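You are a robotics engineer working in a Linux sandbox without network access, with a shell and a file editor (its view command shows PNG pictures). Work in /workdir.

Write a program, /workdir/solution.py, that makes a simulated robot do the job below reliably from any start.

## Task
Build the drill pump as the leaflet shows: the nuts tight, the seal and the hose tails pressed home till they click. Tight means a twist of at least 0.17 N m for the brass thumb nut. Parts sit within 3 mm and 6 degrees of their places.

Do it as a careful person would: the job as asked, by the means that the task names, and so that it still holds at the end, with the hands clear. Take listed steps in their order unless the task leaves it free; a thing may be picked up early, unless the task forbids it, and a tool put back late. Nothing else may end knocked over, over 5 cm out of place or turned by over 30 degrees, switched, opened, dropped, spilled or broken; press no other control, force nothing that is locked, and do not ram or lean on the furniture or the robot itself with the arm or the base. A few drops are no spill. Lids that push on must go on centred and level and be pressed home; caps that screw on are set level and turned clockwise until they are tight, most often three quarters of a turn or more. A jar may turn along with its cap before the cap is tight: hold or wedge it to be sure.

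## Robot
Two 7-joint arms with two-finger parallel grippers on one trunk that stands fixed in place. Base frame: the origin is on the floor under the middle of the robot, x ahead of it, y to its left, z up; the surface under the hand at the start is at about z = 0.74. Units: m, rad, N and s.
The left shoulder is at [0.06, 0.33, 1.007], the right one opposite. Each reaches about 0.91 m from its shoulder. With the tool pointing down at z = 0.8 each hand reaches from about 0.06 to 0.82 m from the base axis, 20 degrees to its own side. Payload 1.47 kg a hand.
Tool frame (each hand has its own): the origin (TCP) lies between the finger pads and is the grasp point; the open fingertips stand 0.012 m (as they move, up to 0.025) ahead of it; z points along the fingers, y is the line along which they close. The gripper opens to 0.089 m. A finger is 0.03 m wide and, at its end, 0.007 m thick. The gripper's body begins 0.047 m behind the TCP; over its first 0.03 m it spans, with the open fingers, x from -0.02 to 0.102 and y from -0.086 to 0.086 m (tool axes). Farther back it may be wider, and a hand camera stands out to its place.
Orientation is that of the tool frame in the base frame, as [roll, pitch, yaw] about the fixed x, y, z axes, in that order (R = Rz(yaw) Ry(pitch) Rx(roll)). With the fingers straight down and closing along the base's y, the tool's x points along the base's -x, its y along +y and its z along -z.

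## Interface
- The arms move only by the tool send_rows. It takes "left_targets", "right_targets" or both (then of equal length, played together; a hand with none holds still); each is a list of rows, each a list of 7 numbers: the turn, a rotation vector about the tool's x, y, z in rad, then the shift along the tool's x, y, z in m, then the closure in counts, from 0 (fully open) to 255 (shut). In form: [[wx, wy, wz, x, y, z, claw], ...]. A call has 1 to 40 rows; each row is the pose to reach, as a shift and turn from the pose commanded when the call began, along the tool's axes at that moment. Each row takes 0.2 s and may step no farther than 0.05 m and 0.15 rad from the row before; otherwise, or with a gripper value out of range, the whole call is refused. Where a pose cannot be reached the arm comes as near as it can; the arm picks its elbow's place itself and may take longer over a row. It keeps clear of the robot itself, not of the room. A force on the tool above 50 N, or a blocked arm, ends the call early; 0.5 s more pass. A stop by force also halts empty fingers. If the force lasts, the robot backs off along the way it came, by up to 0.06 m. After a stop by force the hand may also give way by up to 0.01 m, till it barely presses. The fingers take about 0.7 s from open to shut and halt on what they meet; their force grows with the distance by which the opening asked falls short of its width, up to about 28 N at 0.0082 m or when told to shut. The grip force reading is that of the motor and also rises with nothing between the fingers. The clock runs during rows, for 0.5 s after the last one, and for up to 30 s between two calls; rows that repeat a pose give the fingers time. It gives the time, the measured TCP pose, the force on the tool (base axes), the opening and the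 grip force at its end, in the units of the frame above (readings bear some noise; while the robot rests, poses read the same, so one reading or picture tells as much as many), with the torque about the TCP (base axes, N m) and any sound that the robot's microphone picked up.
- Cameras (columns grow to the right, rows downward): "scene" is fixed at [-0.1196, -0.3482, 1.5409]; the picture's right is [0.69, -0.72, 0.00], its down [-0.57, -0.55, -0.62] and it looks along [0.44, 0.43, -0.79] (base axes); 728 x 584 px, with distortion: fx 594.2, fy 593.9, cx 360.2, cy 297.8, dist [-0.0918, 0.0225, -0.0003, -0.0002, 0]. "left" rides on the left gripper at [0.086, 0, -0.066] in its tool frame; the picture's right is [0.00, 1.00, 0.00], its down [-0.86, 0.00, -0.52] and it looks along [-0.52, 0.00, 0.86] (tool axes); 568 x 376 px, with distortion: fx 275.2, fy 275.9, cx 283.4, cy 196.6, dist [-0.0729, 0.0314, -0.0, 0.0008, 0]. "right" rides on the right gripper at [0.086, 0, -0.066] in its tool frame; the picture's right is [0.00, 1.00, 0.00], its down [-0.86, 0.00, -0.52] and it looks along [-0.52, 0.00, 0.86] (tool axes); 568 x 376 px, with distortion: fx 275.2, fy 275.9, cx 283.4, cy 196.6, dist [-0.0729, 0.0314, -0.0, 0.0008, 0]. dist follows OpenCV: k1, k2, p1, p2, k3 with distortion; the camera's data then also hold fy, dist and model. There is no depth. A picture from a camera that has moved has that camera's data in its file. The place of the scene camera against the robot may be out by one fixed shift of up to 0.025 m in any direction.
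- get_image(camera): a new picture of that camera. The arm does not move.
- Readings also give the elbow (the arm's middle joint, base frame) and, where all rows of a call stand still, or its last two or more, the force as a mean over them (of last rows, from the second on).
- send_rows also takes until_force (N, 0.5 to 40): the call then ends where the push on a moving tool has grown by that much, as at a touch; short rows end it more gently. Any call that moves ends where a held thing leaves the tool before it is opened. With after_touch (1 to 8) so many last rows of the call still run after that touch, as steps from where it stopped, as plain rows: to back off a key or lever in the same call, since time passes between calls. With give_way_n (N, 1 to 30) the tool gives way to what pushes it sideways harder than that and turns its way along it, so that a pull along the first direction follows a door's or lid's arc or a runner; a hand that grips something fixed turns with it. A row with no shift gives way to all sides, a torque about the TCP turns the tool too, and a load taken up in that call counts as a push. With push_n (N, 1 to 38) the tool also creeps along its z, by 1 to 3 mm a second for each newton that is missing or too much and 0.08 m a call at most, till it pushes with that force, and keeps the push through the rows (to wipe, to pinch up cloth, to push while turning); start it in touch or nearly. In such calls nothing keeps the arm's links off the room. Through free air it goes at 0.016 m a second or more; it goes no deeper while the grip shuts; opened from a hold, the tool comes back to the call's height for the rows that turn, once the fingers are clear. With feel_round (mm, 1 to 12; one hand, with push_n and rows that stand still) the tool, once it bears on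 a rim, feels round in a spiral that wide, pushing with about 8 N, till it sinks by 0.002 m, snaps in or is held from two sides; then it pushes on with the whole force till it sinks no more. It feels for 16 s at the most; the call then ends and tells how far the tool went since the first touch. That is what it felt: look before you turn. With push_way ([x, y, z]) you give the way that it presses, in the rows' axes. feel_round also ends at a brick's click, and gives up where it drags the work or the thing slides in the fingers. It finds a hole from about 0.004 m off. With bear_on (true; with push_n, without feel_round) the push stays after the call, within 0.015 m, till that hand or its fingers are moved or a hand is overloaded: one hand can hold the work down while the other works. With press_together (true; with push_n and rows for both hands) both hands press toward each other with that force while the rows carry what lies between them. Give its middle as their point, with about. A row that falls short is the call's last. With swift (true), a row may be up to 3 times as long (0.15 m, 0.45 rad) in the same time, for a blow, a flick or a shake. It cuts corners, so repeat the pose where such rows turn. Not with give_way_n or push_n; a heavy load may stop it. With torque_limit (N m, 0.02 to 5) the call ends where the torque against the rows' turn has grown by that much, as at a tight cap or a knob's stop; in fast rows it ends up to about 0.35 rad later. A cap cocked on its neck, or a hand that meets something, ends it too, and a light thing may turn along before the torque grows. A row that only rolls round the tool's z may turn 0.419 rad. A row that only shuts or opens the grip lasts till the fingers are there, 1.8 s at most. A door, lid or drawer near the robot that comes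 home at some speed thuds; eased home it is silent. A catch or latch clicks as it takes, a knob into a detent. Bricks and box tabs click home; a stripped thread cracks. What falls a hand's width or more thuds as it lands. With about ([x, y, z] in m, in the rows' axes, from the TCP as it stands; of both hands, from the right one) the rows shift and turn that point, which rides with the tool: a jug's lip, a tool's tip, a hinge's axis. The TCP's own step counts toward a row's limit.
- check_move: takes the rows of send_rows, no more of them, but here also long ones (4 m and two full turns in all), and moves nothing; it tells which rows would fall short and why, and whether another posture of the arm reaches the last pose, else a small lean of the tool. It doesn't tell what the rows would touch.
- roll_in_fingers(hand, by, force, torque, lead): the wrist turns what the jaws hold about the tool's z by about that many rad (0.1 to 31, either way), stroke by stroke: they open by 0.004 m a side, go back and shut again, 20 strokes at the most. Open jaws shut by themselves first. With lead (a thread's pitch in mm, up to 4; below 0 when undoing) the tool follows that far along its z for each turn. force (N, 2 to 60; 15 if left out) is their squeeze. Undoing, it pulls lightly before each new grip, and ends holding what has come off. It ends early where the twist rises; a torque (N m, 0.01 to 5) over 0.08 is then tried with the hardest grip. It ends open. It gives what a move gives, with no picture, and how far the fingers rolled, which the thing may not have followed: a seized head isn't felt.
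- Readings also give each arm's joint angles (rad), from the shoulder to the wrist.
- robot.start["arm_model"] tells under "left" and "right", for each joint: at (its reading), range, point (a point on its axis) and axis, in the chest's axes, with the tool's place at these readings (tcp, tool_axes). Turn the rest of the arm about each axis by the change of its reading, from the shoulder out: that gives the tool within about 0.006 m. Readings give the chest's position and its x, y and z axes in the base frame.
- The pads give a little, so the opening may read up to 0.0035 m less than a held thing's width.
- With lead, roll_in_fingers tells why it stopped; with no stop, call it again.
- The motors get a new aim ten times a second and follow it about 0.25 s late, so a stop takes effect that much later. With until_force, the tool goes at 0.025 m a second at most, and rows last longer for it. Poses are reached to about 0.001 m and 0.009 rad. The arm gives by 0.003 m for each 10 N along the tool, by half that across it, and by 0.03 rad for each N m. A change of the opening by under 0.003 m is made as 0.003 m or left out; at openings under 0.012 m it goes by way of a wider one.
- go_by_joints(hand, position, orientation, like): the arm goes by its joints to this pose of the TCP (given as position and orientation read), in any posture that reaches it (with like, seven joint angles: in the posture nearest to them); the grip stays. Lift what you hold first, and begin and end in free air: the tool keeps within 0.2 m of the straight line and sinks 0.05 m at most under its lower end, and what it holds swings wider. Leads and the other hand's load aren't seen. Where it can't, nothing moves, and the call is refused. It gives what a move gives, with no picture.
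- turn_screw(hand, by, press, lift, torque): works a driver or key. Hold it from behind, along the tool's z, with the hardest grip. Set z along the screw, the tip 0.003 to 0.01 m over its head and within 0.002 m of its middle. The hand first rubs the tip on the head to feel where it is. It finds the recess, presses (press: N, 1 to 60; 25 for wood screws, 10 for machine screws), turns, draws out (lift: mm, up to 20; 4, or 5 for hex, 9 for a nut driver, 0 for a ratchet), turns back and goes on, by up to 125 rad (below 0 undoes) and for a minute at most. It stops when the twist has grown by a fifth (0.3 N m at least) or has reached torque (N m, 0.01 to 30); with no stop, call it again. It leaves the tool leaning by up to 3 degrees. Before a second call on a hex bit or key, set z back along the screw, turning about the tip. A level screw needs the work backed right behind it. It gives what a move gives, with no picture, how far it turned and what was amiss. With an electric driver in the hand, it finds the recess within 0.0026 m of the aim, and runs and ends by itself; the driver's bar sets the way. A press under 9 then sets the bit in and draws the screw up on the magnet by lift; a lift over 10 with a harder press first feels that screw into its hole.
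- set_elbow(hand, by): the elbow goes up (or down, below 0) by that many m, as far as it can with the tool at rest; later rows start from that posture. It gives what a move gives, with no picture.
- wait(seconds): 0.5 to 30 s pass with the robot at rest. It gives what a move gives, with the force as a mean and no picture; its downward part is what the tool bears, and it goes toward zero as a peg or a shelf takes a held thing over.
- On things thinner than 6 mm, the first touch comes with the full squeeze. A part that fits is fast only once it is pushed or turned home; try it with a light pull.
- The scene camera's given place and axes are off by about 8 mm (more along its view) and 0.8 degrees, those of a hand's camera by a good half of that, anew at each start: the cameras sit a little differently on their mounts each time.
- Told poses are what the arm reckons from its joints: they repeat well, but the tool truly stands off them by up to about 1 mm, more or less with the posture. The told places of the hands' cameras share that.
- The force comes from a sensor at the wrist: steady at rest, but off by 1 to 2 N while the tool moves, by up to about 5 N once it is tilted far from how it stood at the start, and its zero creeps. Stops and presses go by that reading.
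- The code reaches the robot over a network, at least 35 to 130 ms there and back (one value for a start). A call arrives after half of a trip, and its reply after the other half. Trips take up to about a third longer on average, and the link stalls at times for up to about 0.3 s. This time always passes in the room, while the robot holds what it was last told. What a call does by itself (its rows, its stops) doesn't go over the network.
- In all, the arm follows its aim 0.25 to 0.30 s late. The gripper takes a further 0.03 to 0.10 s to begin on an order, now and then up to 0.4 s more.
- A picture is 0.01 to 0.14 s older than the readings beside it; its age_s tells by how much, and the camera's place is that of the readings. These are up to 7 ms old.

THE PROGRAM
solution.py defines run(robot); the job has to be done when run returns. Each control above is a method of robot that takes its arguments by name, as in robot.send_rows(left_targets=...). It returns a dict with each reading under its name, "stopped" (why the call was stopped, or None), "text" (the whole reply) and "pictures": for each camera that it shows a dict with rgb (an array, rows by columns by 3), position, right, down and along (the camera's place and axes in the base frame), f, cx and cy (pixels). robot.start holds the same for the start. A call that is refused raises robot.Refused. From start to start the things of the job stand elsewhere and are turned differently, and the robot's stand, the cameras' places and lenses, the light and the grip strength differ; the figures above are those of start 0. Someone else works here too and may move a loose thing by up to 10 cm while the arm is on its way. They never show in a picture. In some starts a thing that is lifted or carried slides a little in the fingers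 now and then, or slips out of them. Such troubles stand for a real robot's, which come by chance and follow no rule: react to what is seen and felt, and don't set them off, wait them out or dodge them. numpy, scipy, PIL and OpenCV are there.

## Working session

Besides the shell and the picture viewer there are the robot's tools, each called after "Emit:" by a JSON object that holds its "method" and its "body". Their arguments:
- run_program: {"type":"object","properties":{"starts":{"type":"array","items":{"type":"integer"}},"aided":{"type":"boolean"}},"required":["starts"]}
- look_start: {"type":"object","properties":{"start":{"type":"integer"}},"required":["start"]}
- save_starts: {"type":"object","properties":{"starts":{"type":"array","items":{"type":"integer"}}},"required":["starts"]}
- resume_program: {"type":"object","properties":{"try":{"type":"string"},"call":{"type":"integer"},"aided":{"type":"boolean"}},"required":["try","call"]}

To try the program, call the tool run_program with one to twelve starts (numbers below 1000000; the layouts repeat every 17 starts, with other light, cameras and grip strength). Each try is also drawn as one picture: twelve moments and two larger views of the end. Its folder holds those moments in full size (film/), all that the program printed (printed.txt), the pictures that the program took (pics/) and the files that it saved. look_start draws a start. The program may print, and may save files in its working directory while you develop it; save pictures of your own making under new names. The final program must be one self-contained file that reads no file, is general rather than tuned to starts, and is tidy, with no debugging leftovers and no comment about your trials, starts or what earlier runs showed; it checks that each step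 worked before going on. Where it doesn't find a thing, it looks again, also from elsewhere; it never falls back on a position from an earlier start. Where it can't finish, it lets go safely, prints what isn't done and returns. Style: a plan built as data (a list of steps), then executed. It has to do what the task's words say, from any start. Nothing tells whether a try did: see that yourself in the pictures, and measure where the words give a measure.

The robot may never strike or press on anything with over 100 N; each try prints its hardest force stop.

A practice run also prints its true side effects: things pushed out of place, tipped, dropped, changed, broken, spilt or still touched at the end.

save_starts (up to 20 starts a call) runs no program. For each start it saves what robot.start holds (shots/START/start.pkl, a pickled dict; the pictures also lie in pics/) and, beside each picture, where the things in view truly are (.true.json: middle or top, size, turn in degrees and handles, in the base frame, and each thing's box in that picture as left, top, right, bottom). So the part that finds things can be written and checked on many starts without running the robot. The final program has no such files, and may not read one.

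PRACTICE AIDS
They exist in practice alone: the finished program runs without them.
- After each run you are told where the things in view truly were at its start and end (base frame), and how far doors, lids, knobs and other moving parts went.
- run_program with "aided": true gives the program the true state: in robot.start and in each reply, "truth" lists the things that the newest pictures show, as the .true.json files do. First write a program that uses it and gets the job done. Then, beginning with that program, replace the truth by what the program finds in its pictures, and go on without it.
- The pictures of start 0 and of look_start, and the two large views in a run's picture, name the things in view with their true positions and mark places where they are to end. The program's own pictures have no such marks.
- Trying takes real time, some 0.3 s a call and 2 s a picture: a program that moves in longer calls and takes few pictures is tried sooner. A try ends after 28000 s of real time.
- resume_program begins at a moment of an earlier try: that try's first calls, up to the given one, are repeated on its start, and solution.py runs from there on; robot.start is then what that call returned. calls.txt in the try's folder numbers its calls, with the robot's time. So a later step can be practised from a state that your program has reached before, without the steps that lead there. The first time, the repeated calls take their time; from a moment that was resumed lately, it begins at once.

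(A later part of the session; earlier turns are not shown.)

Emit:
{"method": "run_program", "body": {"starts": [1,2,3,6,7,8], "aided": true}}

```text
start 1: the program ran to its end; ended at 469 s after 230 calls; force stops 0; side effects: none; picture: runs/028_start1/film.png
truly, at the start (base frame, m): pump rotor middle [0.302, 0.107, 0.779], turned 17.0 degrees; pump vane middle [0.39, 0.32, 0.764], turned 0.0 degrees; pump vane middle [0.39, 0.275, 0.764], turned 0.0 degrees; pump vane middle [0.39, 0.23, 0.764], turned 0.0 degrees; pump vane middle [0.39, 0.185, 0.764], turned 0.0 degrees; pump gasket middle [0.577, -0.135, 0.763], turned -90.0 degrees; pump cover middle [0.625, 0.253, 0.763], turned -88.0 degrees; brass thumb nut middle [0.406, -0.169, 0.761], turned -110.0 degrees; brass thumb nut middle [0.67, -0.054, 0.751], turned 92.0 degrees; brass thumb nut middle [0.31, -0.157, 0.751], turned 87.0 degrees; shaft seal middle [0.664, 0.147, 0.754], turned -168.0 degrees; hose tail middle [0.334, -0.13, 0.764], turned -76.0 degrees; hose tail middle [0.304, -0.085, 0.752], turned -144.0 degrees; pump body middle [0.526, 0.07, 0.784], turned -90.0 degrees; pump parts board middle [0.49, 0.07, 0.753], turned -90.0 degrees; blue work t-shirt middle [0.549, 0.507, 0.79], its own corners (two of the hem, then the upper outer ends) [[0.506, 0.408, 0.746], [0.524, 0.44, 0.745], [0.589, 0.41, 0.774], [0.574, 0.41, 0.748]], the middle of its top edge [0.57, 0.566, 0.822], 12% lying open
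truly, at the end (base frame, m): pump vane middle [0.39, 0.32, 0.764], turned 0.0 degrees; pump vane middle [0.39, 0.275, 0.764], turned 0.0 degrees; pump vane middle [0.39, 0.23, 0.764], turned 0.0 degrees; pump vane middle [0.39, 0.185, 0.764], turned 0.0 degrees; pump gasket middle [0.577, -0.135, 0.763], turned -90.0 degrees; pump cover middle [0.625, 0.253, 0.763], turned -88.0 degrees; brass thumb nut middle [0.406, -0.169, 0.761], turned -110.0 degrees; brass thumb nut middle [0.67, -0.054, 0.751], turned 92.0 degrees; brass thumb nut middle [0.31, -0.157, 0.751], turned 87.0 degrees; shaft seal middle [0.664, 0.147, 0.754], turned -168.0 degrees; hose tail middle [0.334, -0.13, 0.764], turned -76.0 degrees; hose tail middle [0.304, -0.085, 0.752], turned -144.0 degrees
set the rotor into the body: dropped on purpose
set the rotor into the body: no loose rotor is in sight
set the rotor into the body: no loose rotor is in sight
set the rotor into the body: no loose rotor is in sight
set the rotor into the body: no loose rotor is in sight
set the rotor into the body: no loose rotor is in sight
set the rotor into the body: no loose rotor is in sight
set the rotor into the body: no loose rotor is in sight
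set the rotor into the body: no loose rotor is in sight
set the rotor into the body: no loose rotor is in sight
Not done: set the rotor into the body; slide vane 1 into its slot; slide vane 2 into its slot; slide vane 3 into its slot; slide vane 4 into its slot; lay the gasket on; set the cover on; set nut 1 on its stud; set nut 2 on its stud; set nut 3 on its stud; set the seal on the shaft; press the seal home; set hose tail 1 into its port; press hose tail 1 home; set hose tail 2 into its port; press hose tail 2 home; take the hands away.
real 533

start 2: the program ran to its end; ended at 997 s after 440 calls; force stops 0; side effects: vp vane3 on the floor; picture: runs/028_start2/film.png
truly, at the start (base frame, m): pump rotor middle [0.439, 0.344, 0.791], turned 119.0 degrees; pump vane middle [0.29, 0.32, 0.764], turned 0.0 degrees; pump vane middle [0.29, 0.275, 0.764], turned 0.0 degrees; pump vane middle [0.29, 0.23, 0.764], turned 0.0 degrees; pump vane middle [0.29, 0.185, 0.764], turned 0.0 degrees; pump gasket middle [0.477, -0.135, 0.763], turned -90.0 degrees; pump cover middle [0.507, 0.231, 0.763], turned -94.0 degrees; brass thumb nut middle [0.208, -0.137, 0.751], turned -91.0 degrees; brass thumb nut middle [0.252, 0.135, 0.761], turned -30.0 degrees; brass thumb nut middle [0.247, 0.01, 0.761], turned -37.0 degrees; shaft seal middle [0.338, 0.334, 0.758], turned -77.0 degrees; hose tail middle [0.321, -0.192, 0.764], turned 75.0 degrees; hose tail middle [0.408, -0.055, 0.764], turned -99.0 degrees; blue work t-shirt middle [0.449, 0.506, 0.79], its own corners (two of the hem, then the upper outer ends) [[0.406, 0.408, 0.746], [0.425, 0.44, 0.745], [0.489, 0.41, 0.774], [0.474, 0.41, 0.748]], the middle of its top edge [0.47, 0.565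, 0.822], 12% lying open; grey laundry tub middle [0.455, 0.51, 0.782], turned -90.0 degrees; pump body middle [0.426, 0.07, 0.784], turned -90.0 degrees
truly, at the end (base frame, m): pump rotor middle [0.425, 0.07, 0.798], turned 90.0 degrees; pump vane middle [0.425, 0.09, 0.78], turned 89.0 degrees; pump vane middle [0.443, 0.069, 0.78], turned 2.0 degrees; pump vane middle [0.321, 0.216, 0.754], turned -9.0 degrees; pump gasket middle [0.477, -0.135, 0.763], turned -90.0 degrees; pump cover middle [0.507, 0.231, 0.763], turned -94.0 degrees; brass thumb nut middle [0.208, -0.137, 0.751], turned -95.0 degrees; brass thumb nut middle [0.252, 0.135, 0.761], turned -30.0 degrees; brass thumb nut middle [0.247, 0.01, 0.761], turned -37.0 degrees; shaft seal middle [0.338, 0.334, 0.758], turned -77.0 degrees; hose tail middle [0.327, -0.195, 0.765], turned -14.0 degrees; hose tail middle [0.414, -0.055, 0.765], turned -10.0 degrees
set the rotor into the body: dropped on purpose
slide vane 1 into its slot: dropped on purpose
slide vane 2 into its slot: dropped on purpose
slide vane 3 into its slot: the right arm did not get through: out of reach
slide vane 3 into its slot: the vane is hemmed in
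slide vane 3 into its slot: the vane is hemmed in
slide vane 3 into its slot: the vane is hemmed in
slide vane 3 into its slot: the vane is hemmed in
slide vane 3 into its slot: the vane is hemmed in
slide vane 3 into its slot: the fingers did not get the vane
slide vane 3 into its slot: the vane is hemmed in
slide vane 3 into its slot: the vane is hemmed in
slide vane 3 into its slot: the vane is hemmed in
Not done: slide vane 3 into its slot; slide vane 4 into its slot; lay the gasket on; set the cover on; set nut 1 on its stud; set nut 2 on its stud; set nut 3 on its stud; set the seal on the shaft; press the seal home; set hose tail 1 into its port; press hose tail 1 home; set hose tail 2 into its port; press hose tail 2 home; take the hands away.
real 1183

start 3: the program ran to its end; ended at 1008 s after 473 calls; force stops 0; side effects: none; picture: runs/028_start3/film.png
truly, at the start (base frame, m): pump rotor middle [0.332, 0.133, 0.791], turned 8.0 degrees; pump vane middle [0.39, 0.17, 0.764], turned 0.0 degrees; pump vane middle [0.39, 0.125, 0.764], turned 0.0 degrees; pump vane middle [0.39, 0.08, 0.764], turned 0.0 degrees; pump vane middle [0.39, 0.035, 0.764], turned 0.0 degrees; pump gasket middle [0.577, -0.285, 0.763], turned -90.0 degrees; pump cover middle [0.632, 0.129, 0.763], turned 130.0 degrees; brass thumb nut middle [0.613, -0.05, 0.761], turned 114.0 degrees; brass thumb nut middle [0.327, -0.24, 0.761], turned -120.0 degrees; brass thumb nut middle [0.327, -0.305, 0.761], turned -3.0 degrees; shaft seal middle [0.449, 0.202, 0.758], turned -30.0 degrees; hose tail middle [0.388, -0.085, 0.765], turned -22.0 degrees; hose tail middle [0.717, -0.243, 0.752], turned 14.0 degrees; pump body middle [0.526, -0.08, 0.784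], turned -90.0 degrees; pump parts board middle [0.49, -0.08, 0.753], turned -90.0 degrees; earplug box middle [0.475, -0.465, 0.791], turned -98.0 degrees
truly, at the end (base frame, m): pump rotor middle [0.525, -0.08, 0.798], turned -89.0 degrees; pump vane middle [0.524, -0.06, 0.78], turned -90.0 degrees; pump vane middle [0.35, 0.071, 0.754], turned -121.0 degrees; pump vane middle [0.544, -0.079, 0.78], turned 0.0 degrees; pump vane middle [0.46, 0.038, 0.761], turned 7.0 degrees; pump gasket middle [0.577, -0.285, 0.763], turned -90.0 degrees; pump cover middle [0.632, 0.129, 0.763], turned 130.0 degrees; brass thumb nut middle [0.613, -0.05, 0.761], turned 114.0 degrees; brass thumb nut middle [0.327, -0.24, 0.761], turned -120.0 degrees; brass thumb nut middle [0.327, -0.305, 0.761], turned -3.0 degrees; shaft seal middle [0.449, 0.202, 0.758], turned -30.0 degrees; hose tail middle [0.389, -0.083, 0.765], turned -22.0 degrees; hose tail middle [0.717, -0.243, 0.752], turned 14.0 degrees
set the rotor into the body: dropped on purpose
slide vane 1 into its slot: dropped on purpose
slide vane 1 into its slot: the right arm did not get through: stopped in row 5 (right hand): the held thing left the tool; the commanded pose is now the measured one
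slide vane 2 into its slot: dropped on purpose
slide vane 3 into its slot: dropped on purpose
slide vane 3 into its slot: the vane is hemmed in
slide vane 3 into its slot: the vane is hemmed in
slide vane 3 into its slot: the vane is hemmed in
slide vane 3 into its slot: the vane is hemmed in
slide vane 3 into its slot: the vane is hemmed in
slide vane 3 into its slot: the left arm did not get through: stopped in row 9 (left hand): the held thing left the tool; the commanded pose is now the measured one
slide vane 3 into its slot: the vane is hemmed in
slide vane 3 into its slot: the vane is hemmed in
slide vane 3 into its slot: the vane is hemmed in
Not done: slide vane 3 into its slot; slide vane 4 into its slot; lay the gasket on; set the cover on; set nut 1 on its stud; set nut 2 on its stud; set nut 3 on its stud; set the seal on the shaft; press the seal home; set hose tail 1 into its port; press hose tail 1 home; set hose tail 2 into its port; press hose tail 2 home; take the hands away.
real 1129

start 6: the program ran to its end; ended at 1155 s after 519 calls; force stops 0; side effects: none; picture: runs/028_start6/film.png
truly, at the start (base frame, m): pump rotor middle [0.328, 0.183, 0.791], turned 9.0 degrees; pump vane middle [0.39, 0.27, 0.764], turned 0.0 degrees; pump vane middle [0.39, 0.225, 0.764], turned 0.0 degrees; pump vane middle [0.39, 0.18, 0.764], turned 0.0 degrees; pump vane middle [0.39, 0.135, 0.764], turned 0.0 degrees; pump gasket middle [0.577, -0.185, 0.763], turned -90.0 degrees; pump cover middle [0.595, 0.262, 0.763], turned 143.0 degrees; brass thumb nut middle [0.651, -0.025, 0.761], turned 55.0 degrees; brass thumb nut middle [0.348, -0.22, 0.761], turned -90.0 degrees; brass thumb nut middle [0.384, -0.006, 0.761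], turned 31.0 degrees; shaft seal middle [0.466, 0.295, 0.758], turned 163.0 degrees; hose tail middle [0.419, -0.076, 0.764], turned 1.0 degrees; hose tail middle [0.358, -0.068, 0.764], turned -116.0 degrees; pump body middle [0.526, 0.02, 0.784], turned -90.0 degrees; pump parts board middle [0.49, 0.02, 0.753], turned -90.0 degrees; blue work t-shirt middle [0.549, 0.457, 0.79], its own corners (two of the hem, then the upper outer ends) [[0.506, 0.358, 0.746], [0.524, 0.39, 0.745], [0.589, 0.36, 0.774], [0.574, 0.36, 0.748]], the middle of its top edge [0.57, 0.516, 0.822], 12% lying open
truly, at the end (base frame, m): pump rotor middle [0.525, 0.02, 0.798], turned 89.0 degrees; pump vane middle [0.526, 0.041, 0.78], turned -91.0 degrees; pump vane middle [0.391, -0.127, 0.754], turned 87.0 degrees; pump vane middle [0.544, 0.02, 0.78], turned -1.0 degrees; pump vane middle [0.451, 0.132, 0.754], turned 156.0 degrees; pump gasket middle [0.577, -0.185, 0.763], turned -90.0 degrees; pump cover middle [0.595, 0.262, 0.763], turned 143.0 degrees; brass thumb nut middle [0.651, -0.025, 0.761], turned 55.0 degrees; brass thumb nut middle [0.348, -0.22, 0.761], turned -90.0 degrees; brass thumb nut middle [0.384, -0.006, 0.761], turned 31.0 degrees; shaft seal middle [0.466, 0.295, 0.758], turned 163.0 degrees; hose tail middle [0.417, -0.07, 0.765], turned 90.0 degrees; hose tail middle [0.364, -0.069, 0.765], turned -28.0 degrees
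set the rotor into the body: dropped on purpose
slide vane 1 into its slot: dropped on purpose
slide vane 2 into its slot: dropped on purpose
slide vane 3 into its slot: the vane is not where it was
slide vane 3 into its slot: the vane is not where it was
slide vane 3 into its slot: the vane is hemmed in
slide vane 3 into its slot: the vane is hemmed in
slide vane 3 into its slot: the vane is hemmed in
slide vane 3 into its slot: dropped on purpose
slide vane 3 into its slot: the fingers did not get the vane
slide vane 3 into its slot: the fingers did not get the vane
slide vane 3 into its slot: the fingers did not get the vane
slide vane 3 into its slot: the fingers did not get the vane
Not done: slide vane 3 into its slot; slide vane 4 into its slot; lay the gasket on; set the cover on; set nut 1 on its stud; set nut 2 on its stud; set nut 3 on its stud; set the seal on the shaft; press the seal home; set hose tail 1 into its port; press hose tail 1 home; set hose tail 2 into its port; press hose tail 2 home; take the hands away.
real 1388

start 7: the program ran to its end; ended at 921 s after 413 calls; force stops 0; side effects: none; picture: runs/028_start7/film.png
truly, at the start (base frame, m): pump rotor middle [0.284, 0.138, 0.791], turned 89.0 degrees; pump vane middle [0.34, 0.27, 0.764], turned 0.0 degrees; pump vane middle [0.34, 0.225, 0.764], turned 0.0 degrees; pump vane middle [0.34, 0.18, 0.764], turned 0.0 degrees; pump vane middle [0.34, 0.135, 0.764], turned 0.0 degrees; pump gasket middle [0.527, -0.185, 0.763], turned -90.0 degrees; pump cover middle [0.59, 0.199, 0.763], turned 125.0 degrees; brass thumb nut middle [0.359, 0.1, 0.761], turned -112.0 degrees; brass thumb nut middle [0.281, -0.173, 0.761], turned -2.0 degrees; brass thumb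 nut middle [0.339, -0.17, 0.761], turned 37.0 degrees; shaft seal middle [0.284, 0.308, 0.755], turned 22.0 degrees; hose tail middle [0.28, -0.064, 0.764], turned 99.0 degrees; hose tail middle [0.312, 0.027, 0.764], turned -80.0 degrees; pump body middle [0.476, 0.02, 0.784], turned -90.0 degrees; pump parts board middle [0.44, 0.02, 0.753], turned -90.0 degrees; earplug box middle [0.425, -0.365, 0.791], turned -98.0 degrees
truly, at the end (base frame, m): pump rotor middle [0.475, 0.02, 0.798], turned 91.0 degrees; pump vane middle [0.475, 0.041, 0.78], turned -89.0 degrees; pump vane middle [0.381, 0.107, 0.761], turned 6.0 degrees; pump vane middle [0.427, 0.124, 0.761], turned 6.0 degrees; pump gasket middle [0.527, -0.185, 0.763], turned -90.0 degrees; pump cover middle [0.59, 0.199, 0.763], turned 125.0 degrees; brass thumb nut middle [0.359, 0.1, 0.761], turned -113.0 degrees; brass thumb nut middle [0.281, -0.173, 0.761], turned -2.0 degrees; brass thumb nut middle [0.339, -0.17, 0.761], turned 37.0 degrees; shaft seal middle [0.284, 0.308, 0.755], turned 22.0 degrees; hose tail middle [0.286, -0.064, 0.765], turned 15.0 degrees; hose tail middle [0.317, 0.029, 0.765], turned 5.0 degrees
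set the rotor into the body: dropped on purpose
slide vane 1 into its slot: dropped on purpose
slide vane 2 into its slot: dropped on purpose
slide vane 3 into its slot: the vane is hemmed in
slide vane 3 into its slot: the vane is hemmed in
slide vane 3 into its slot: the vane is hemmed in
slide vane 3 into its slot: the vane is hemmed in
slide vane 3 into its slot: the vane is hemmed in
slide vane 3 into its slot: the vane is hemmed in
slide vane 3 into its slot: the vane is hemmed in
slide vane 3 into its slot: the vane is hemmed in
slide vane 3 into its slot: the vane is hemmed in
slide vane 3 into its slot: the vane is hemmed in
Not done: slide vane 3 into its slot; slide vane 4 into its slot; lay the gasket on; set the cover on; set nut 1 on its stud; set nut 2 on its stud; set nut 3 on its stud; set the seal on the shaft; press the seal home; set hose tail 1 into its port; press hose tail 1 home; set hose tail 2 into its port; press hose tail 2 home; take the hands away.
real 1109

start 8: the program ran to its end; ended at 1144 s after 563 calls; force stops 0; side effects: none; picture: runs/028_start8/film.png
truly, at the start (base frame, m): pump rotor middle [0.336, -0.012, 0.791], turned 114.0 degrees; pump vane middle [0.39, 0.27, 0.764], turned 0.0 degrees; pump vane middle [0.39, 0.225, 0.764], turned 0.0 degrees; pump vane middle [0.39, 0.18, 0.764], turned 0.0 degrees; pump vane middle [0.39, 0.135, 0.764], turned 0.0 degrees; pump gasket middle [0.577, -0.185, 0.763], turned -90.0 degrees; pump cover middle [0.588, 0.263, 0.763], turned 33.0 degrees; brass thumb nut middle [0.635, 0.0, 0.761], turned -8.0 degrees; brass thumb nut middle [0.428, -0.238, 0.761], turned 20.0 degrees; brass thumb nut middle [0.34, -0.229, 0.761], turned -151.0 degrees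; shaft seal middle [0.627, 0.084, 0.758], turned -20.0 degrees; hose tail middle [0.369, 0.051, 0.765], turned -91.0 degrees; hose tail middle [0.703, -0.188, 0.752], turned 133.0 degrees; earplug box middle [0.475, -0.365, 0.791], turned -98.0 degrees; pump body middle [0.526, 0.02, 0.784], turned -90.0 degrees; pump parts board middle [0.49, 0.02, 0.753], turned -90.0 degrees
truly, at the end (base frame, m): pump rotor middle [0.525, 0.02, 0.798], turned 90.0 degrees; pump vane middle [0.526, 0.041, 0.78], turned -90.0 degrees; pump vane middle [0.333, 0.223, 0.754], turned -97.0 degrees; pump vane middle [0.504, 0.02, 0.78], turned 0.0 degrees; pump vane middle [0.544, 0.02, 0.78], turned 0.0 degrees; pump gasket middle [0.577, -0.185, 0.763], turned -90.0 degrees; pump cover middle [0.588, 0.263, 0.763], turned 33.0 degrees; brass thumb nut middle [0.635, 0.0, 0.761], turned -8.0 degrees; brass thumb nut middle [0.428, -0.238, 0.761], turned 20.0 degrees; brass thumb nut middle [0.34, -0.229, 0.761], turned -151.0 degrees; shaft seal middle [0.627, 0.084, 0.758], turned -20.0 degrees; hose tail middle [0.37, 0.051, 0.765], turned -91.0 degrees; hose tail middle [0.703, -0.188, 0.752], turned 133.0 degrees
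set the rotor into the body: dropped on purpose
set the rotor into the body: the rotor is not where it was
slide vane 1 into its slot: dropped on purpose
slide vane 2 into its slot: dropped on purpose
slide vane 3 into its slot: dropped on purpose
slide vane 4 into its slot: the right arm has no way to its goal
slide vane 4 into its slot: the right arm has no way to its goal
slide vane 4 into its slot: the right arm has no way to its goal
slide vane 4 into its slot: the right arm has no way to its goal
slide vane 4 into its slot: the right arm has no way to its goal
slide vane 4 into its slot: the right arm has no way to its goal
slide vane 4 into its slot: the right arm has no way to its goal
slide vane 4 into its slot: the right arm has no way to its goal
slide vane 4 into its slot: the right arm has no way to its goal
slide vane 4 into its slot: the right arm has no way to its goal
Not done: slide vane 4 into its slot; lay the gasket on; set the cover on; set nut 1 on its stud; set nut 2 on its stud; set nut 3 on its stud; set the seal on the shaft; press the seal home; set hose tail 1 into its port; press hose tail 1 home; set hose tail 2 into its port; press hose tail 2 home; take the hands away.
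real 1235
```

```bash
cd /workdir && cat > dev/lg.sh <<'EOF'
#!/bin/sh
# lg.sh RUN FROM_PATTERN [lines]
sed -n "/$2/,\$p" /workdir/runs/$1/log.txt | grep -v 'on purpose\|seat .* None err\[-\?[0-9][0-9]\|rotor turn\|stock .*\[\] missing \[\]\|stopped in row . (.*left the tool;' | sed 's/; the commanded.*//; s/the [a-z]* tool went since the first touch/went/; s/ j3 [-0-9.]*//; s/TROUBLE in \([a-z_]*\) the [a-z]* arm did not get through.*left the tool/SLIP \1/; s/slid\[-\?0.0, -\?0.0, -\?0.0\]\[-\?0.0, -\?0.0, -\?0.0\]//; s/\.[0-9]\([],]\)/\1/g; s/ F\[[^]]*\]//; s/^ *//' | cut -c1-140 | head -${3:-60}
EOF
chmod +x dev/lg.sh; dev/lg.sh 028_start2 'slide vane 1' 75; echo; dev/lg.sh 028_start7 'slide vane 3' 14; echo;  dev/lg.sh 028_start8 'slide vane 4' 9;  echo; dev/lg.sh 028_start1 'set the rotor' 9
```

```text
== slide vane 1 into its slot (t178, real 232, v25)
pick vane right cost7.9 final=True part [289, 229, 752] tilt0.0 yaw-0.4 tooltilt 0>0
v25 close vane True m0.61 moved[-0, -1, -0][-0, -0, -0] err[-0, -2, 0]
DROPPED
let go at [298, 234, 821] tilt4.0 yaw-0.3 w0.0
pick vane right cost7.9 final=True part [290, 273, 752] tilt0.0 yaw-0.4 tooltilt 0>0
v36 close vane True m0.58 moved[-0, 0, -0][-0, -0, -0] err[-0, -2, 0]
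v37 grip m0.02  err[-0, -0, 1]
let go at [443, 68, 780] tilt0.2 yaw-1.7 w4.8
== slide vane 2 into its slot (t292, real 346, v39)
pick vane right cost7.1 final=True part [289, 183, 752] tilt0.0 yaw-0.4 tooltilt 0>0
v39 close vane True m0.56 moved[0, 0, -0][-0, -0, -0] err[-0, -2, 0]
DROPPED
let go at [296, 187, 812] tilt9.2 yaw-0.4 w0.0
pick vane right cost8.6 final=True part [290, 318, 752] tilt0.0 yaw-0.5 tooltilt 0>0
v50 close vane True m0.58 moved[-1, 0, -0][-0, 0, 0] err[-0, -2, 0]
v51 grip m0.04  err[-0, -0, 1]
let go at [425, 89, 781] tilt0.4 yaw88.3 w4.8
== slide vane 3 into its slot (t399, real 460, v53)
pick vane right cost8.4 final=True part [266, 186, 753] tilt22.1 yaw4.5 tooltilt 22>0
v53 close vane True m0.58 moved[-2, -2, -0][-0, 0, -4] err[-0, -2, -0] tilt22/121
t405 r  at [254, 188, 844] w12.8 right hand out of reach, approached as far as the arm can: row 1 (row 1: the arm would meet the other arm; 
t406 r  at [254, 188, 844] w12.8 right hand out of reach, approached as far as the arm can: row 1 (row 1: the arm would meet the other arm; 
t407 r  at [254, 188, 844] w12.8 right hand out of reach, approached as far as the arm can: row 1 (row 1: the arm would meet the other arm; 
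t414 r  at [255, 186, 831] w4.8 right hand out of reach, approached as far as the arm can: row 1 (row 1: the arm would meet the other arm; s
TROUBLE in insert the right arm did not get through: out of reach w4.8
NOREACH 30 [255, 186, 856] tilt156.3 yaw0.1 [300, 68, 812] tilt179.9 yaw180.0 [1.033, 0.466, 0.351, 1.885, -0.731, 0.942, 1.843] right hand 
TROUBLE in lay_down the right arm has no way to its goal w4.8
let go at [267, 183, 794] tilt23.7 yaw0.1 w4.8
t416 r  at [254, 186, 832] w12.8 right hand out of reach, approached as far as the arm can: row 1 (row 1: the arm would meet the other arm; 
t417 r  at [254, 186, 832] w12.8 right hand out of reach, approached as far as the arm can: row 1 (row 1: the arm would meet the other arm; 
t418 r  at [254, 186, 832] w12.8 right hand out of reach, approached as far as the arm can: row 1 (row 1: the arm would meet the other arm; 
t418 r  at [254, 186, 832] w12.8 right hand out of reach, approached as far as the arm can: row 1 (row 1: the arm would meet the other arm; 
t419 r  at [254, 186, 832] w12.8 right hand out of reach, approached as far as the arm can: row 1 (row 1: the arm would meet the other arm; 
t420 r  at [254, 186, 832] w12.8 right hand out of reach, approached as far as the arm can: row 1 (row 1: the arm would meet the other arm; 
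t422 r  at [254, 186, 832] w88.8 right hand out of reach, approached as far as the arm can: row 1 (row 1: the arm would meet the other arm; 
t423 r  at [254, 186, 832] w88.8 right hand out of reach, approached as far as the arm can: row 1 (row 1: the arm would meet the other arm; 
stock [425, 69, 753] tilt0.1 yaw-0.1 [] missing ['vane']
TROUBLE in put_in the vane is hemmed in w88.3
stock [424, 68, 752] tilt0.1 yaw-0.4 [('vane', 0.4)] missing []
TROUBLE in put_in the vane is hemmed in w88.8
stock [425, 69, 752] tilt0.1 yaw-0.5 [('vane', 0.37)] missing []
TROUBLE in put_in the vane is hemmed in w88.3
stock [425, 69, 752] tilt0.1 yaw-0.4 [('vane', 0.41)] missing []
TROUBLE in put_in the vane is hemmed in w88.8
TROUBLE in put_in the vane is hemmed in w88.3
stock [425, 69, 753] tilt0.1 yaw-0.5 [('vane', 0.46)] missing []
pick vane left cost40.9 final=False part [223, -140, 752] tilt85.5 yaw-90.9 tooltilt 50>45
v114 close vane True m0.49 moved[3, 1, -0][-0, 0, 3] err[-228, -208, -26] tilt85/0
TROUBLE in pick the fingers did not get the vane w0.0
stock [425, 69, 752] tilt0.1 yaw-0.4 [('vane', 0.49)] missing []
TROUBLE in put_in the vane is hemmed in w88.8
stock [425, 68, 752] tilt0.1 yaw-0.5 [('vane', 0.49)] missing []
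TROUBLE in put_in the vane is hemmed in w88.8
stock [425, 70, 752] tilt0.0 yaw-0.3 [('vane', 0.49)] missing []
pick vane left cost44.9 final=False part [226, -139, 752] tilt85.5 yaw-88.1 tooltilt 41>45
v145 close vane True m0.69 moved[-38, -9, 7][-77, 75, -60] err[-254, -205, -20] tilt87/0
TROUBLE in put_in the vane is hemmed in w25.6

== slide vane 3 into its slot (t374, real 442, v53)
pick vane right cost29.4 final=False part [372, 178, 761] tilt84.1 yaw-178.2 tooltilt 24>60
v53 close vane True m0.69 moved[20, -0, 0][-4, -174, -1] err[-2, -0, 0]
PUSH right cost-2.9 [384, 200, 779] to [377, 159, 779]
TROUBLE in put_in the vane is hemmed in w0.0
PUSH left cost4.7 [371, 165, 779] to [378, 123, 779]
TROUBLE in put_in the vane is hemmed in w0.0
TROUBLE in put_in the vane is hemmed in w88.9
TROUBLE in put_in the vane is hemmed in w88.9
TROUBLE in put_in the vane is hemmed in w88.9
TROUBLE in put_in the vane is hemmed in w88.9
TROUBLE in put_in the vane is hemmed in w88.9
TROUBLE in put_in the vane is hemmed in w88.9
TROUBLE in put_in the vane is hemmed in w88.9

== slide vane 4 into its slot (t611, real 693, v80)
pick vane right cost19.8 final=False part [320, 223, 754] tilt85.2 yaw82.7 tooltilt 35>60
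NOREACH 15 [491, -38, 1019] tilt179.9 yaw172.7 [311, 226, 833] tilt145.1 yaw174.5 [0.597, 0.143, -0.002, 1.716, -0.002, 1.283, -2.419] right
TROUBLE in pick the right arm has no way to its goal w26.0
pick vane right cost19.8 final=False part [321, 224, 754] tilt85.1 yaw82.8 tooltilt 35>60
NOREACH 15 [490, -39, 1020] tilt179.9 yaw172.9 [312, 226, 833] tilt145.0 yaw174.1 [0.572, 0.14, 0.023, 1.719, -0.005, 1.283, -2.423] right h
TROUBLE in pick the right arm has no way to its goal w25.5
pick vane right cost19.7 final=False part [321, 224, 754] tilt85.4 yaw82.5 tooltilt 35>60
NOREACH 15 [490, -39, 1020] tilt179.8 yaw172.7 [312, 225, 833] tilt145.4 yaw173.2 [0.576, 0.145, 0.019, 1.712, 0, 1.288, -2.419] right hand 

== set the rotor into the body (t44, real 90, v11)
pick rotor right cost2.2 final=True part [313, 107, 741] tilt16.6 yaw-163.2 tooltilt 17>0
v11 close rotor True m0.66 moved[0, 0, 0][1, -0, -0] err[0, 0, 0]
t89 r  at [285, 110, 859] w0.0 heard: thud
DROPPED
let go at [312, 112, 794] tilt22.3 yaw-163.5 w0.0
stock [524, 71, 752] tilt0.1 yaw0.1 [] missing ['rotor']
TROUBLE in put_in no loose rotor is in sight w88.7
stock [524, 71, 752] tilt0.1 yaw0.1 [('vane', 0.47)] missing ['rotor']
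```

```bash
cd /workdir; ls; wc -l src/*; cat build.sh; cat dev/log.py; cat dev/lg.sh
```

```text
base0.py
build.sh
cal0.pkl
d2.py
dev
dump.py
kin0.py
m_body.py
m_parts.py
m_rect.py
m_small.py
meas.py
mont.py
ph0.py
pics
runs
shots
sol_027.py
solution.py
src
src_027
start0
t.py
tA.py
tB.py
tC.py
tD.py
tE.py
tF.py
tG.py
tH.py
unp.py
v
   85 src/00_head.py
  221 src/10_shapes.py
  257 src/20_vision.py
  165 src/30_arm.py
   90 src/40_parts.py
  254 src/50_scene.py
  181 src/60_planner.py
  387 src/70_job.py
 1640 total
#!/bin/sh
# build.sh [SKIP list]: with an argument, the logging build
cd /workdir
if [ $# -eq 0 ]; then cat src/*.py > solution.py; else (cat src/*.py dev/log.py; echo "SKIP = $1") > solution.py; fi
python -c "import ast;ast.parse(open('solution.py').read())" && wc -l solution.py


# ---- development logging
import pickle, time as _time
LOG = dict(views=[], truth=[], f=open('log.txt', 'w'), t0=_time.time())
def say(*a):
    print(*a, file=LOG['f'], flush=True)
def r1(x, n=1): return np.round(np.array(x, float), n).tolist()
def pstr(P): return f"{r1(P[:3,3])} tilt{angle_between(P[:3,2],Z):.1f} yaw{np.degrees(np.arctan2(P[1,0],P[0,0])):.1f}"
_call = Arm.call
def call(self, control, **a):
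    n = LOG['n'] = LOG.get('n', 0) + 1
    try: _call(self, control, **a)
    except Trouble as x: say('   refused', x); raise
    r = self.reply; opts = ' '.join(f'{k[:5]}{v}' for k, v in a.items() if k in ('until_force', 'feel_round', 'by', 'push_n'))
    extra = [l for l in r['text'].split('\n') if l.split(':')[0].split(' ')[0] not in ('time_s', 'chest') and not l.startswith(('left_', 'right_', 'left joints', 'right joints', 'stops so far', 'strokes'))]
    extra = ['FORCE' if 'changed by as much' in e else e[:110] for e in extra]
    if extra or 'by' in a or VERBOSE:
        say(f"   t{r['time_s']:.0f} {self.hand[0]} {opts} at {r1(self.pose[:3,3])} w{self.width:.1f} F{r[self.hand+'_force']} j3 {r[self.hand+'_joint angles'][2]}", *extra)
VERBOSE = False
_way = way_across
def way_across(arm, relief, start, goal, points):
    rows = _way(arm, relief, start, goal, points)
    if rows is None: say('   NOWAY', pstr(start), pstr(goal)); pickle.dump((arm.hand, relief, start, goal, points), open('noway.pkl', 'wb')) if 0 else 0
    return rows
def reaches(self, poses, _r=Arm.reaches):
    ok = _r(self, poses)
    if not ok:
        some = [poses[k] for k in np.unique(np.linspace(0, len(poses) - 1, 40).round().astype(int))]
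        say('   NOREACH', len(some), pstr(poses[0]), pstr(poses[-1]), self.reply[self.hand + '_joint angles'], self.robot.check_move(**self.targets(some))['text'][:400])
    return ok
Arm.reaches = reaches
Arm.call = call
def look(self):
    r = self.robot.get_image(camera=self.hand); v = View(r['pictures'][self.hand], self)
    LOG['truth'] = r.get('truth') or []; job = LOG['job']; sc = job.scene
    LOG['views'].append(dict(hand=self.hand, picture=r['pictures'][self.hand], pose=self.pose, width=self.width, truth=LOG['truth'], tag=LOG.get('tag'), step=LOG.get('step'),
        mount=self.mount, wb=self.white_balance, body=sc.body and sc.body.pose, board=sc.board and sc.board.pose, loose=[(p.kind.name, p.pose) for p in sc.loose], fitted=[(p.kind.name, p.pose) for p in sc.fitted],
        held=job.move and (job.move.part.kind.name, job.move.grip)))
    v.number = len(LOG['views']) - 1
    return v
Arm.look = look
def true_of(part):
    T = [t for t in LOG['truth'] if part.kind.name in t['name'] and 'centre' in t]
    if not T: return ''
    t = min(T, key=lambda t: norm(1000 * np.array(t['centre']) - part.middle))
    c = placed(part.pose, part.shape.middle[None])[0]
    return f"err{r1(c - 1000 * np.array(t['centre']))}" + (f" tilt{angle_between(part.pose[:3,2],Z):.0f}/{t.get('tilt')}" if abs(angle_between(part.pose[:3,2],Z) - t.get('tilt', 0)) > 5 else '')
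_confirm = Scene.confirm
def confirm(self, part, views, held=(), **k):
    old = part.pose; ok = _confirm(self, part, views, held, **k)
    if len(views) == 1 and part is self.body and (norm(part.pose[:3,3]-old[:3,3]) > 1.5 or not ok): say(f"   v{views[0].number} confirm {part.kind.name} {ok} m{part.merit:.2f} moved{r1(part.pose[:3,3]-old[:3,3])}{r1(np.degrees(rotation_vector(part.pose@inv(old))))} {true_of(part)}")
    return ok
Scene.confirm = confirm
_rotor = Scene.fit_rotor
def fit_rotor(self, views, held=()):
    _rotor(self, views, held); T = {t['name']: t.get('yaw') for t in LOG['truth']}
    say(f"   v{views[0].number} rotor turn {self.rotor_turn:.1f} true {'pump rotor' in T and 'pump body' in T and (T['pump rotor'] - T['pump body'] + 45) % 90 - 45}")
Scene.fit_rotor = fit_rotor
_seat = Scene.check_seat
def check_seat(self, kind, seat, views):
    p = _seat(self, kind, seat, views)
    if p is None or len(views) > 1 or kind is NUT_KIND: say(f"   v{views[0].number} seat {kind.name} {p and round(float(p.pose[2,3]-seat[2,3]),1)} {true_of(Part(kind, seat))}")
    return p
Scene.check_seat = check_seat
_stock = Scene.take_stock
def take_stock(self, *a):
    _stock(self, *a); say('   stock', pstr(self.body.pose), [(p.kind.name[-5:], round(float(p.merit), 2)) for p in self.loose if p.merit < 0.5], 'missing', [k.name for k in KINDS if self.missing(k)])
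Scene.take_stock = take_stock
def wrap(name, before=None, after=None):
    f = getattr(Job, name)
    def g(self, *a):
        LOG['job'] = self; old = LOG.get('tag'); LOG['tag'] = name; b = before and before(self, *a)
        try: r = f(self, *a)
        except Trouble as x:
            if not hasattr(x, 'told'): x.told = 1; say('   TROUBLE in', name, x, f'w{self.arm.width:.1f}')
            raise
        finally: LOG['tag'] = old
        after and after(self, b, *a); return r
    setattr(Job, name, g)
def step_note(self, step):
    LOG['step'] = step.words; say(f"== {step.words} (t{self.arm.reply['time_s']:.0f}, real {_time.time()-LOG['t0']:.0f}, v{len(LOG['views'])})")
wrap('do', step_note)
wrap('pick', lambda s, m: say(f"  pick {m.part.kind.name} {m.arm.hand} cost{m.cost:.1f} final={m.is_final} part {pstr(m.part.pose)} tooltilt {angle_between((m.part.pose@m.grip)[:3,2],-Z):.0f}>{angle_between((m.goal@m.grip)[:3,2],-Z):.0f}"))
wrap('let_go', lambda s: say(f"   let go at {pstr(s.arm.pose@inv(s.move.grip))} w{s.arm.width:.1f}"))
def grip_note(self, old, view):
    P = inv(self.move.grip); O = inv(old); mid = self.move.part.shape.middle[None]
    say(f"   v{view.number} grip m{self.move.part.merit:.2f} slid{r1((placed(P,mid)-placed(O,mid))[0])}{r1(np.degrees(rotation_vector(P@inv(O))))} {true_of(self.move.part)}")
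wrap('check_grip', lambda s, v: s.move.grip, grip_note)
for _n in ('insert', 'lay_down', 'look_again', 'put_in', 'get_bearings', 'stand_over', 'free_hand'): wrap(_n)
_carry = Job.carry
DROPPED = set(); RNG = np.random.default_rng()
def carry(self):
    if 'DROP' in SKIP and LOG['step'] not in DROPPED:
        DROPPED.add(LOG['step']); arm = self.arm
        arm.travel(arm.rows(arm.pose, shift(*RNG.normal(0, 6, 2), RNG.uniform(20, 45)) @ arm.pose @ turn(Y, RNG.normal(0, 6))))
        arm.set_opening(self.move.hold.opening); arm.set_opening(0); say('   DROPPED'); raise Trouble('dropped on purpose')
    _carry(self)
Job.carry = carry
wrap('push_free', lambda s, p: say(f"  PUSH {p.arm.hand} cost{p.cost:.1f} {r1(p.first[:3,3])} to {r1(p.last[:3,3])}"))
_close = Scene.look_closely
def look_closely(self, part, view):
    old = part.pose; ok = _close(self, part, view)
    say(f"   v{view.number} close {part.kind.name} {ok} m{part.merit:.2f} moved{r1(part.pose[:3,3]-old[:3,3])}{r1(np.degrees(rotation_vector(part.pose@inv(old))),0)} {true_of(part)}"); return ok
Scene.look_closely = look_closely
_run = run
def run(robot):
    global make_plan
    plan = make_plan(); make_plan = lambda: [s for s in plan if not any(w in s.words for w in SKIP)]
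    try: _run(robot)
    finally: pickle.dump(LOG['views'], open('views.pkl', 'wb')); print('real', round(_time.time() - LOG['t0']))
#!/bin/sh
# lg.sh RUN FROM_PATTERN [lines]
sed -n "/$2/,\$p" /workdir/runs/$1/log.txt | grep -v 'on purpose\|seat .* None err\[-\?[0-9][0-9]\|rotor turn\|stock .*\[\] missing \[\]\|stopped in row . (.*left the tool;' | sed 's/; the commanded.*//; s/the [a-z]* tool went since the first touch/went/; s/ j3 [-0-9.]*//; s/TROUBLE in \([a-z_]*\) the [a-z]* arm did not get through.*left the tool/SLIP \1/; s/slid\[-\?0.0, -\?0.0, -\?0.0\]\[-\?0.0, -\?0.0, -\?0.0\]//; s/\.[0-9]\([],]\)/\1/g; s/ F\[[^]]*\]//; s/^ *//' | cut -c1-140 | head -${3:-60}
```

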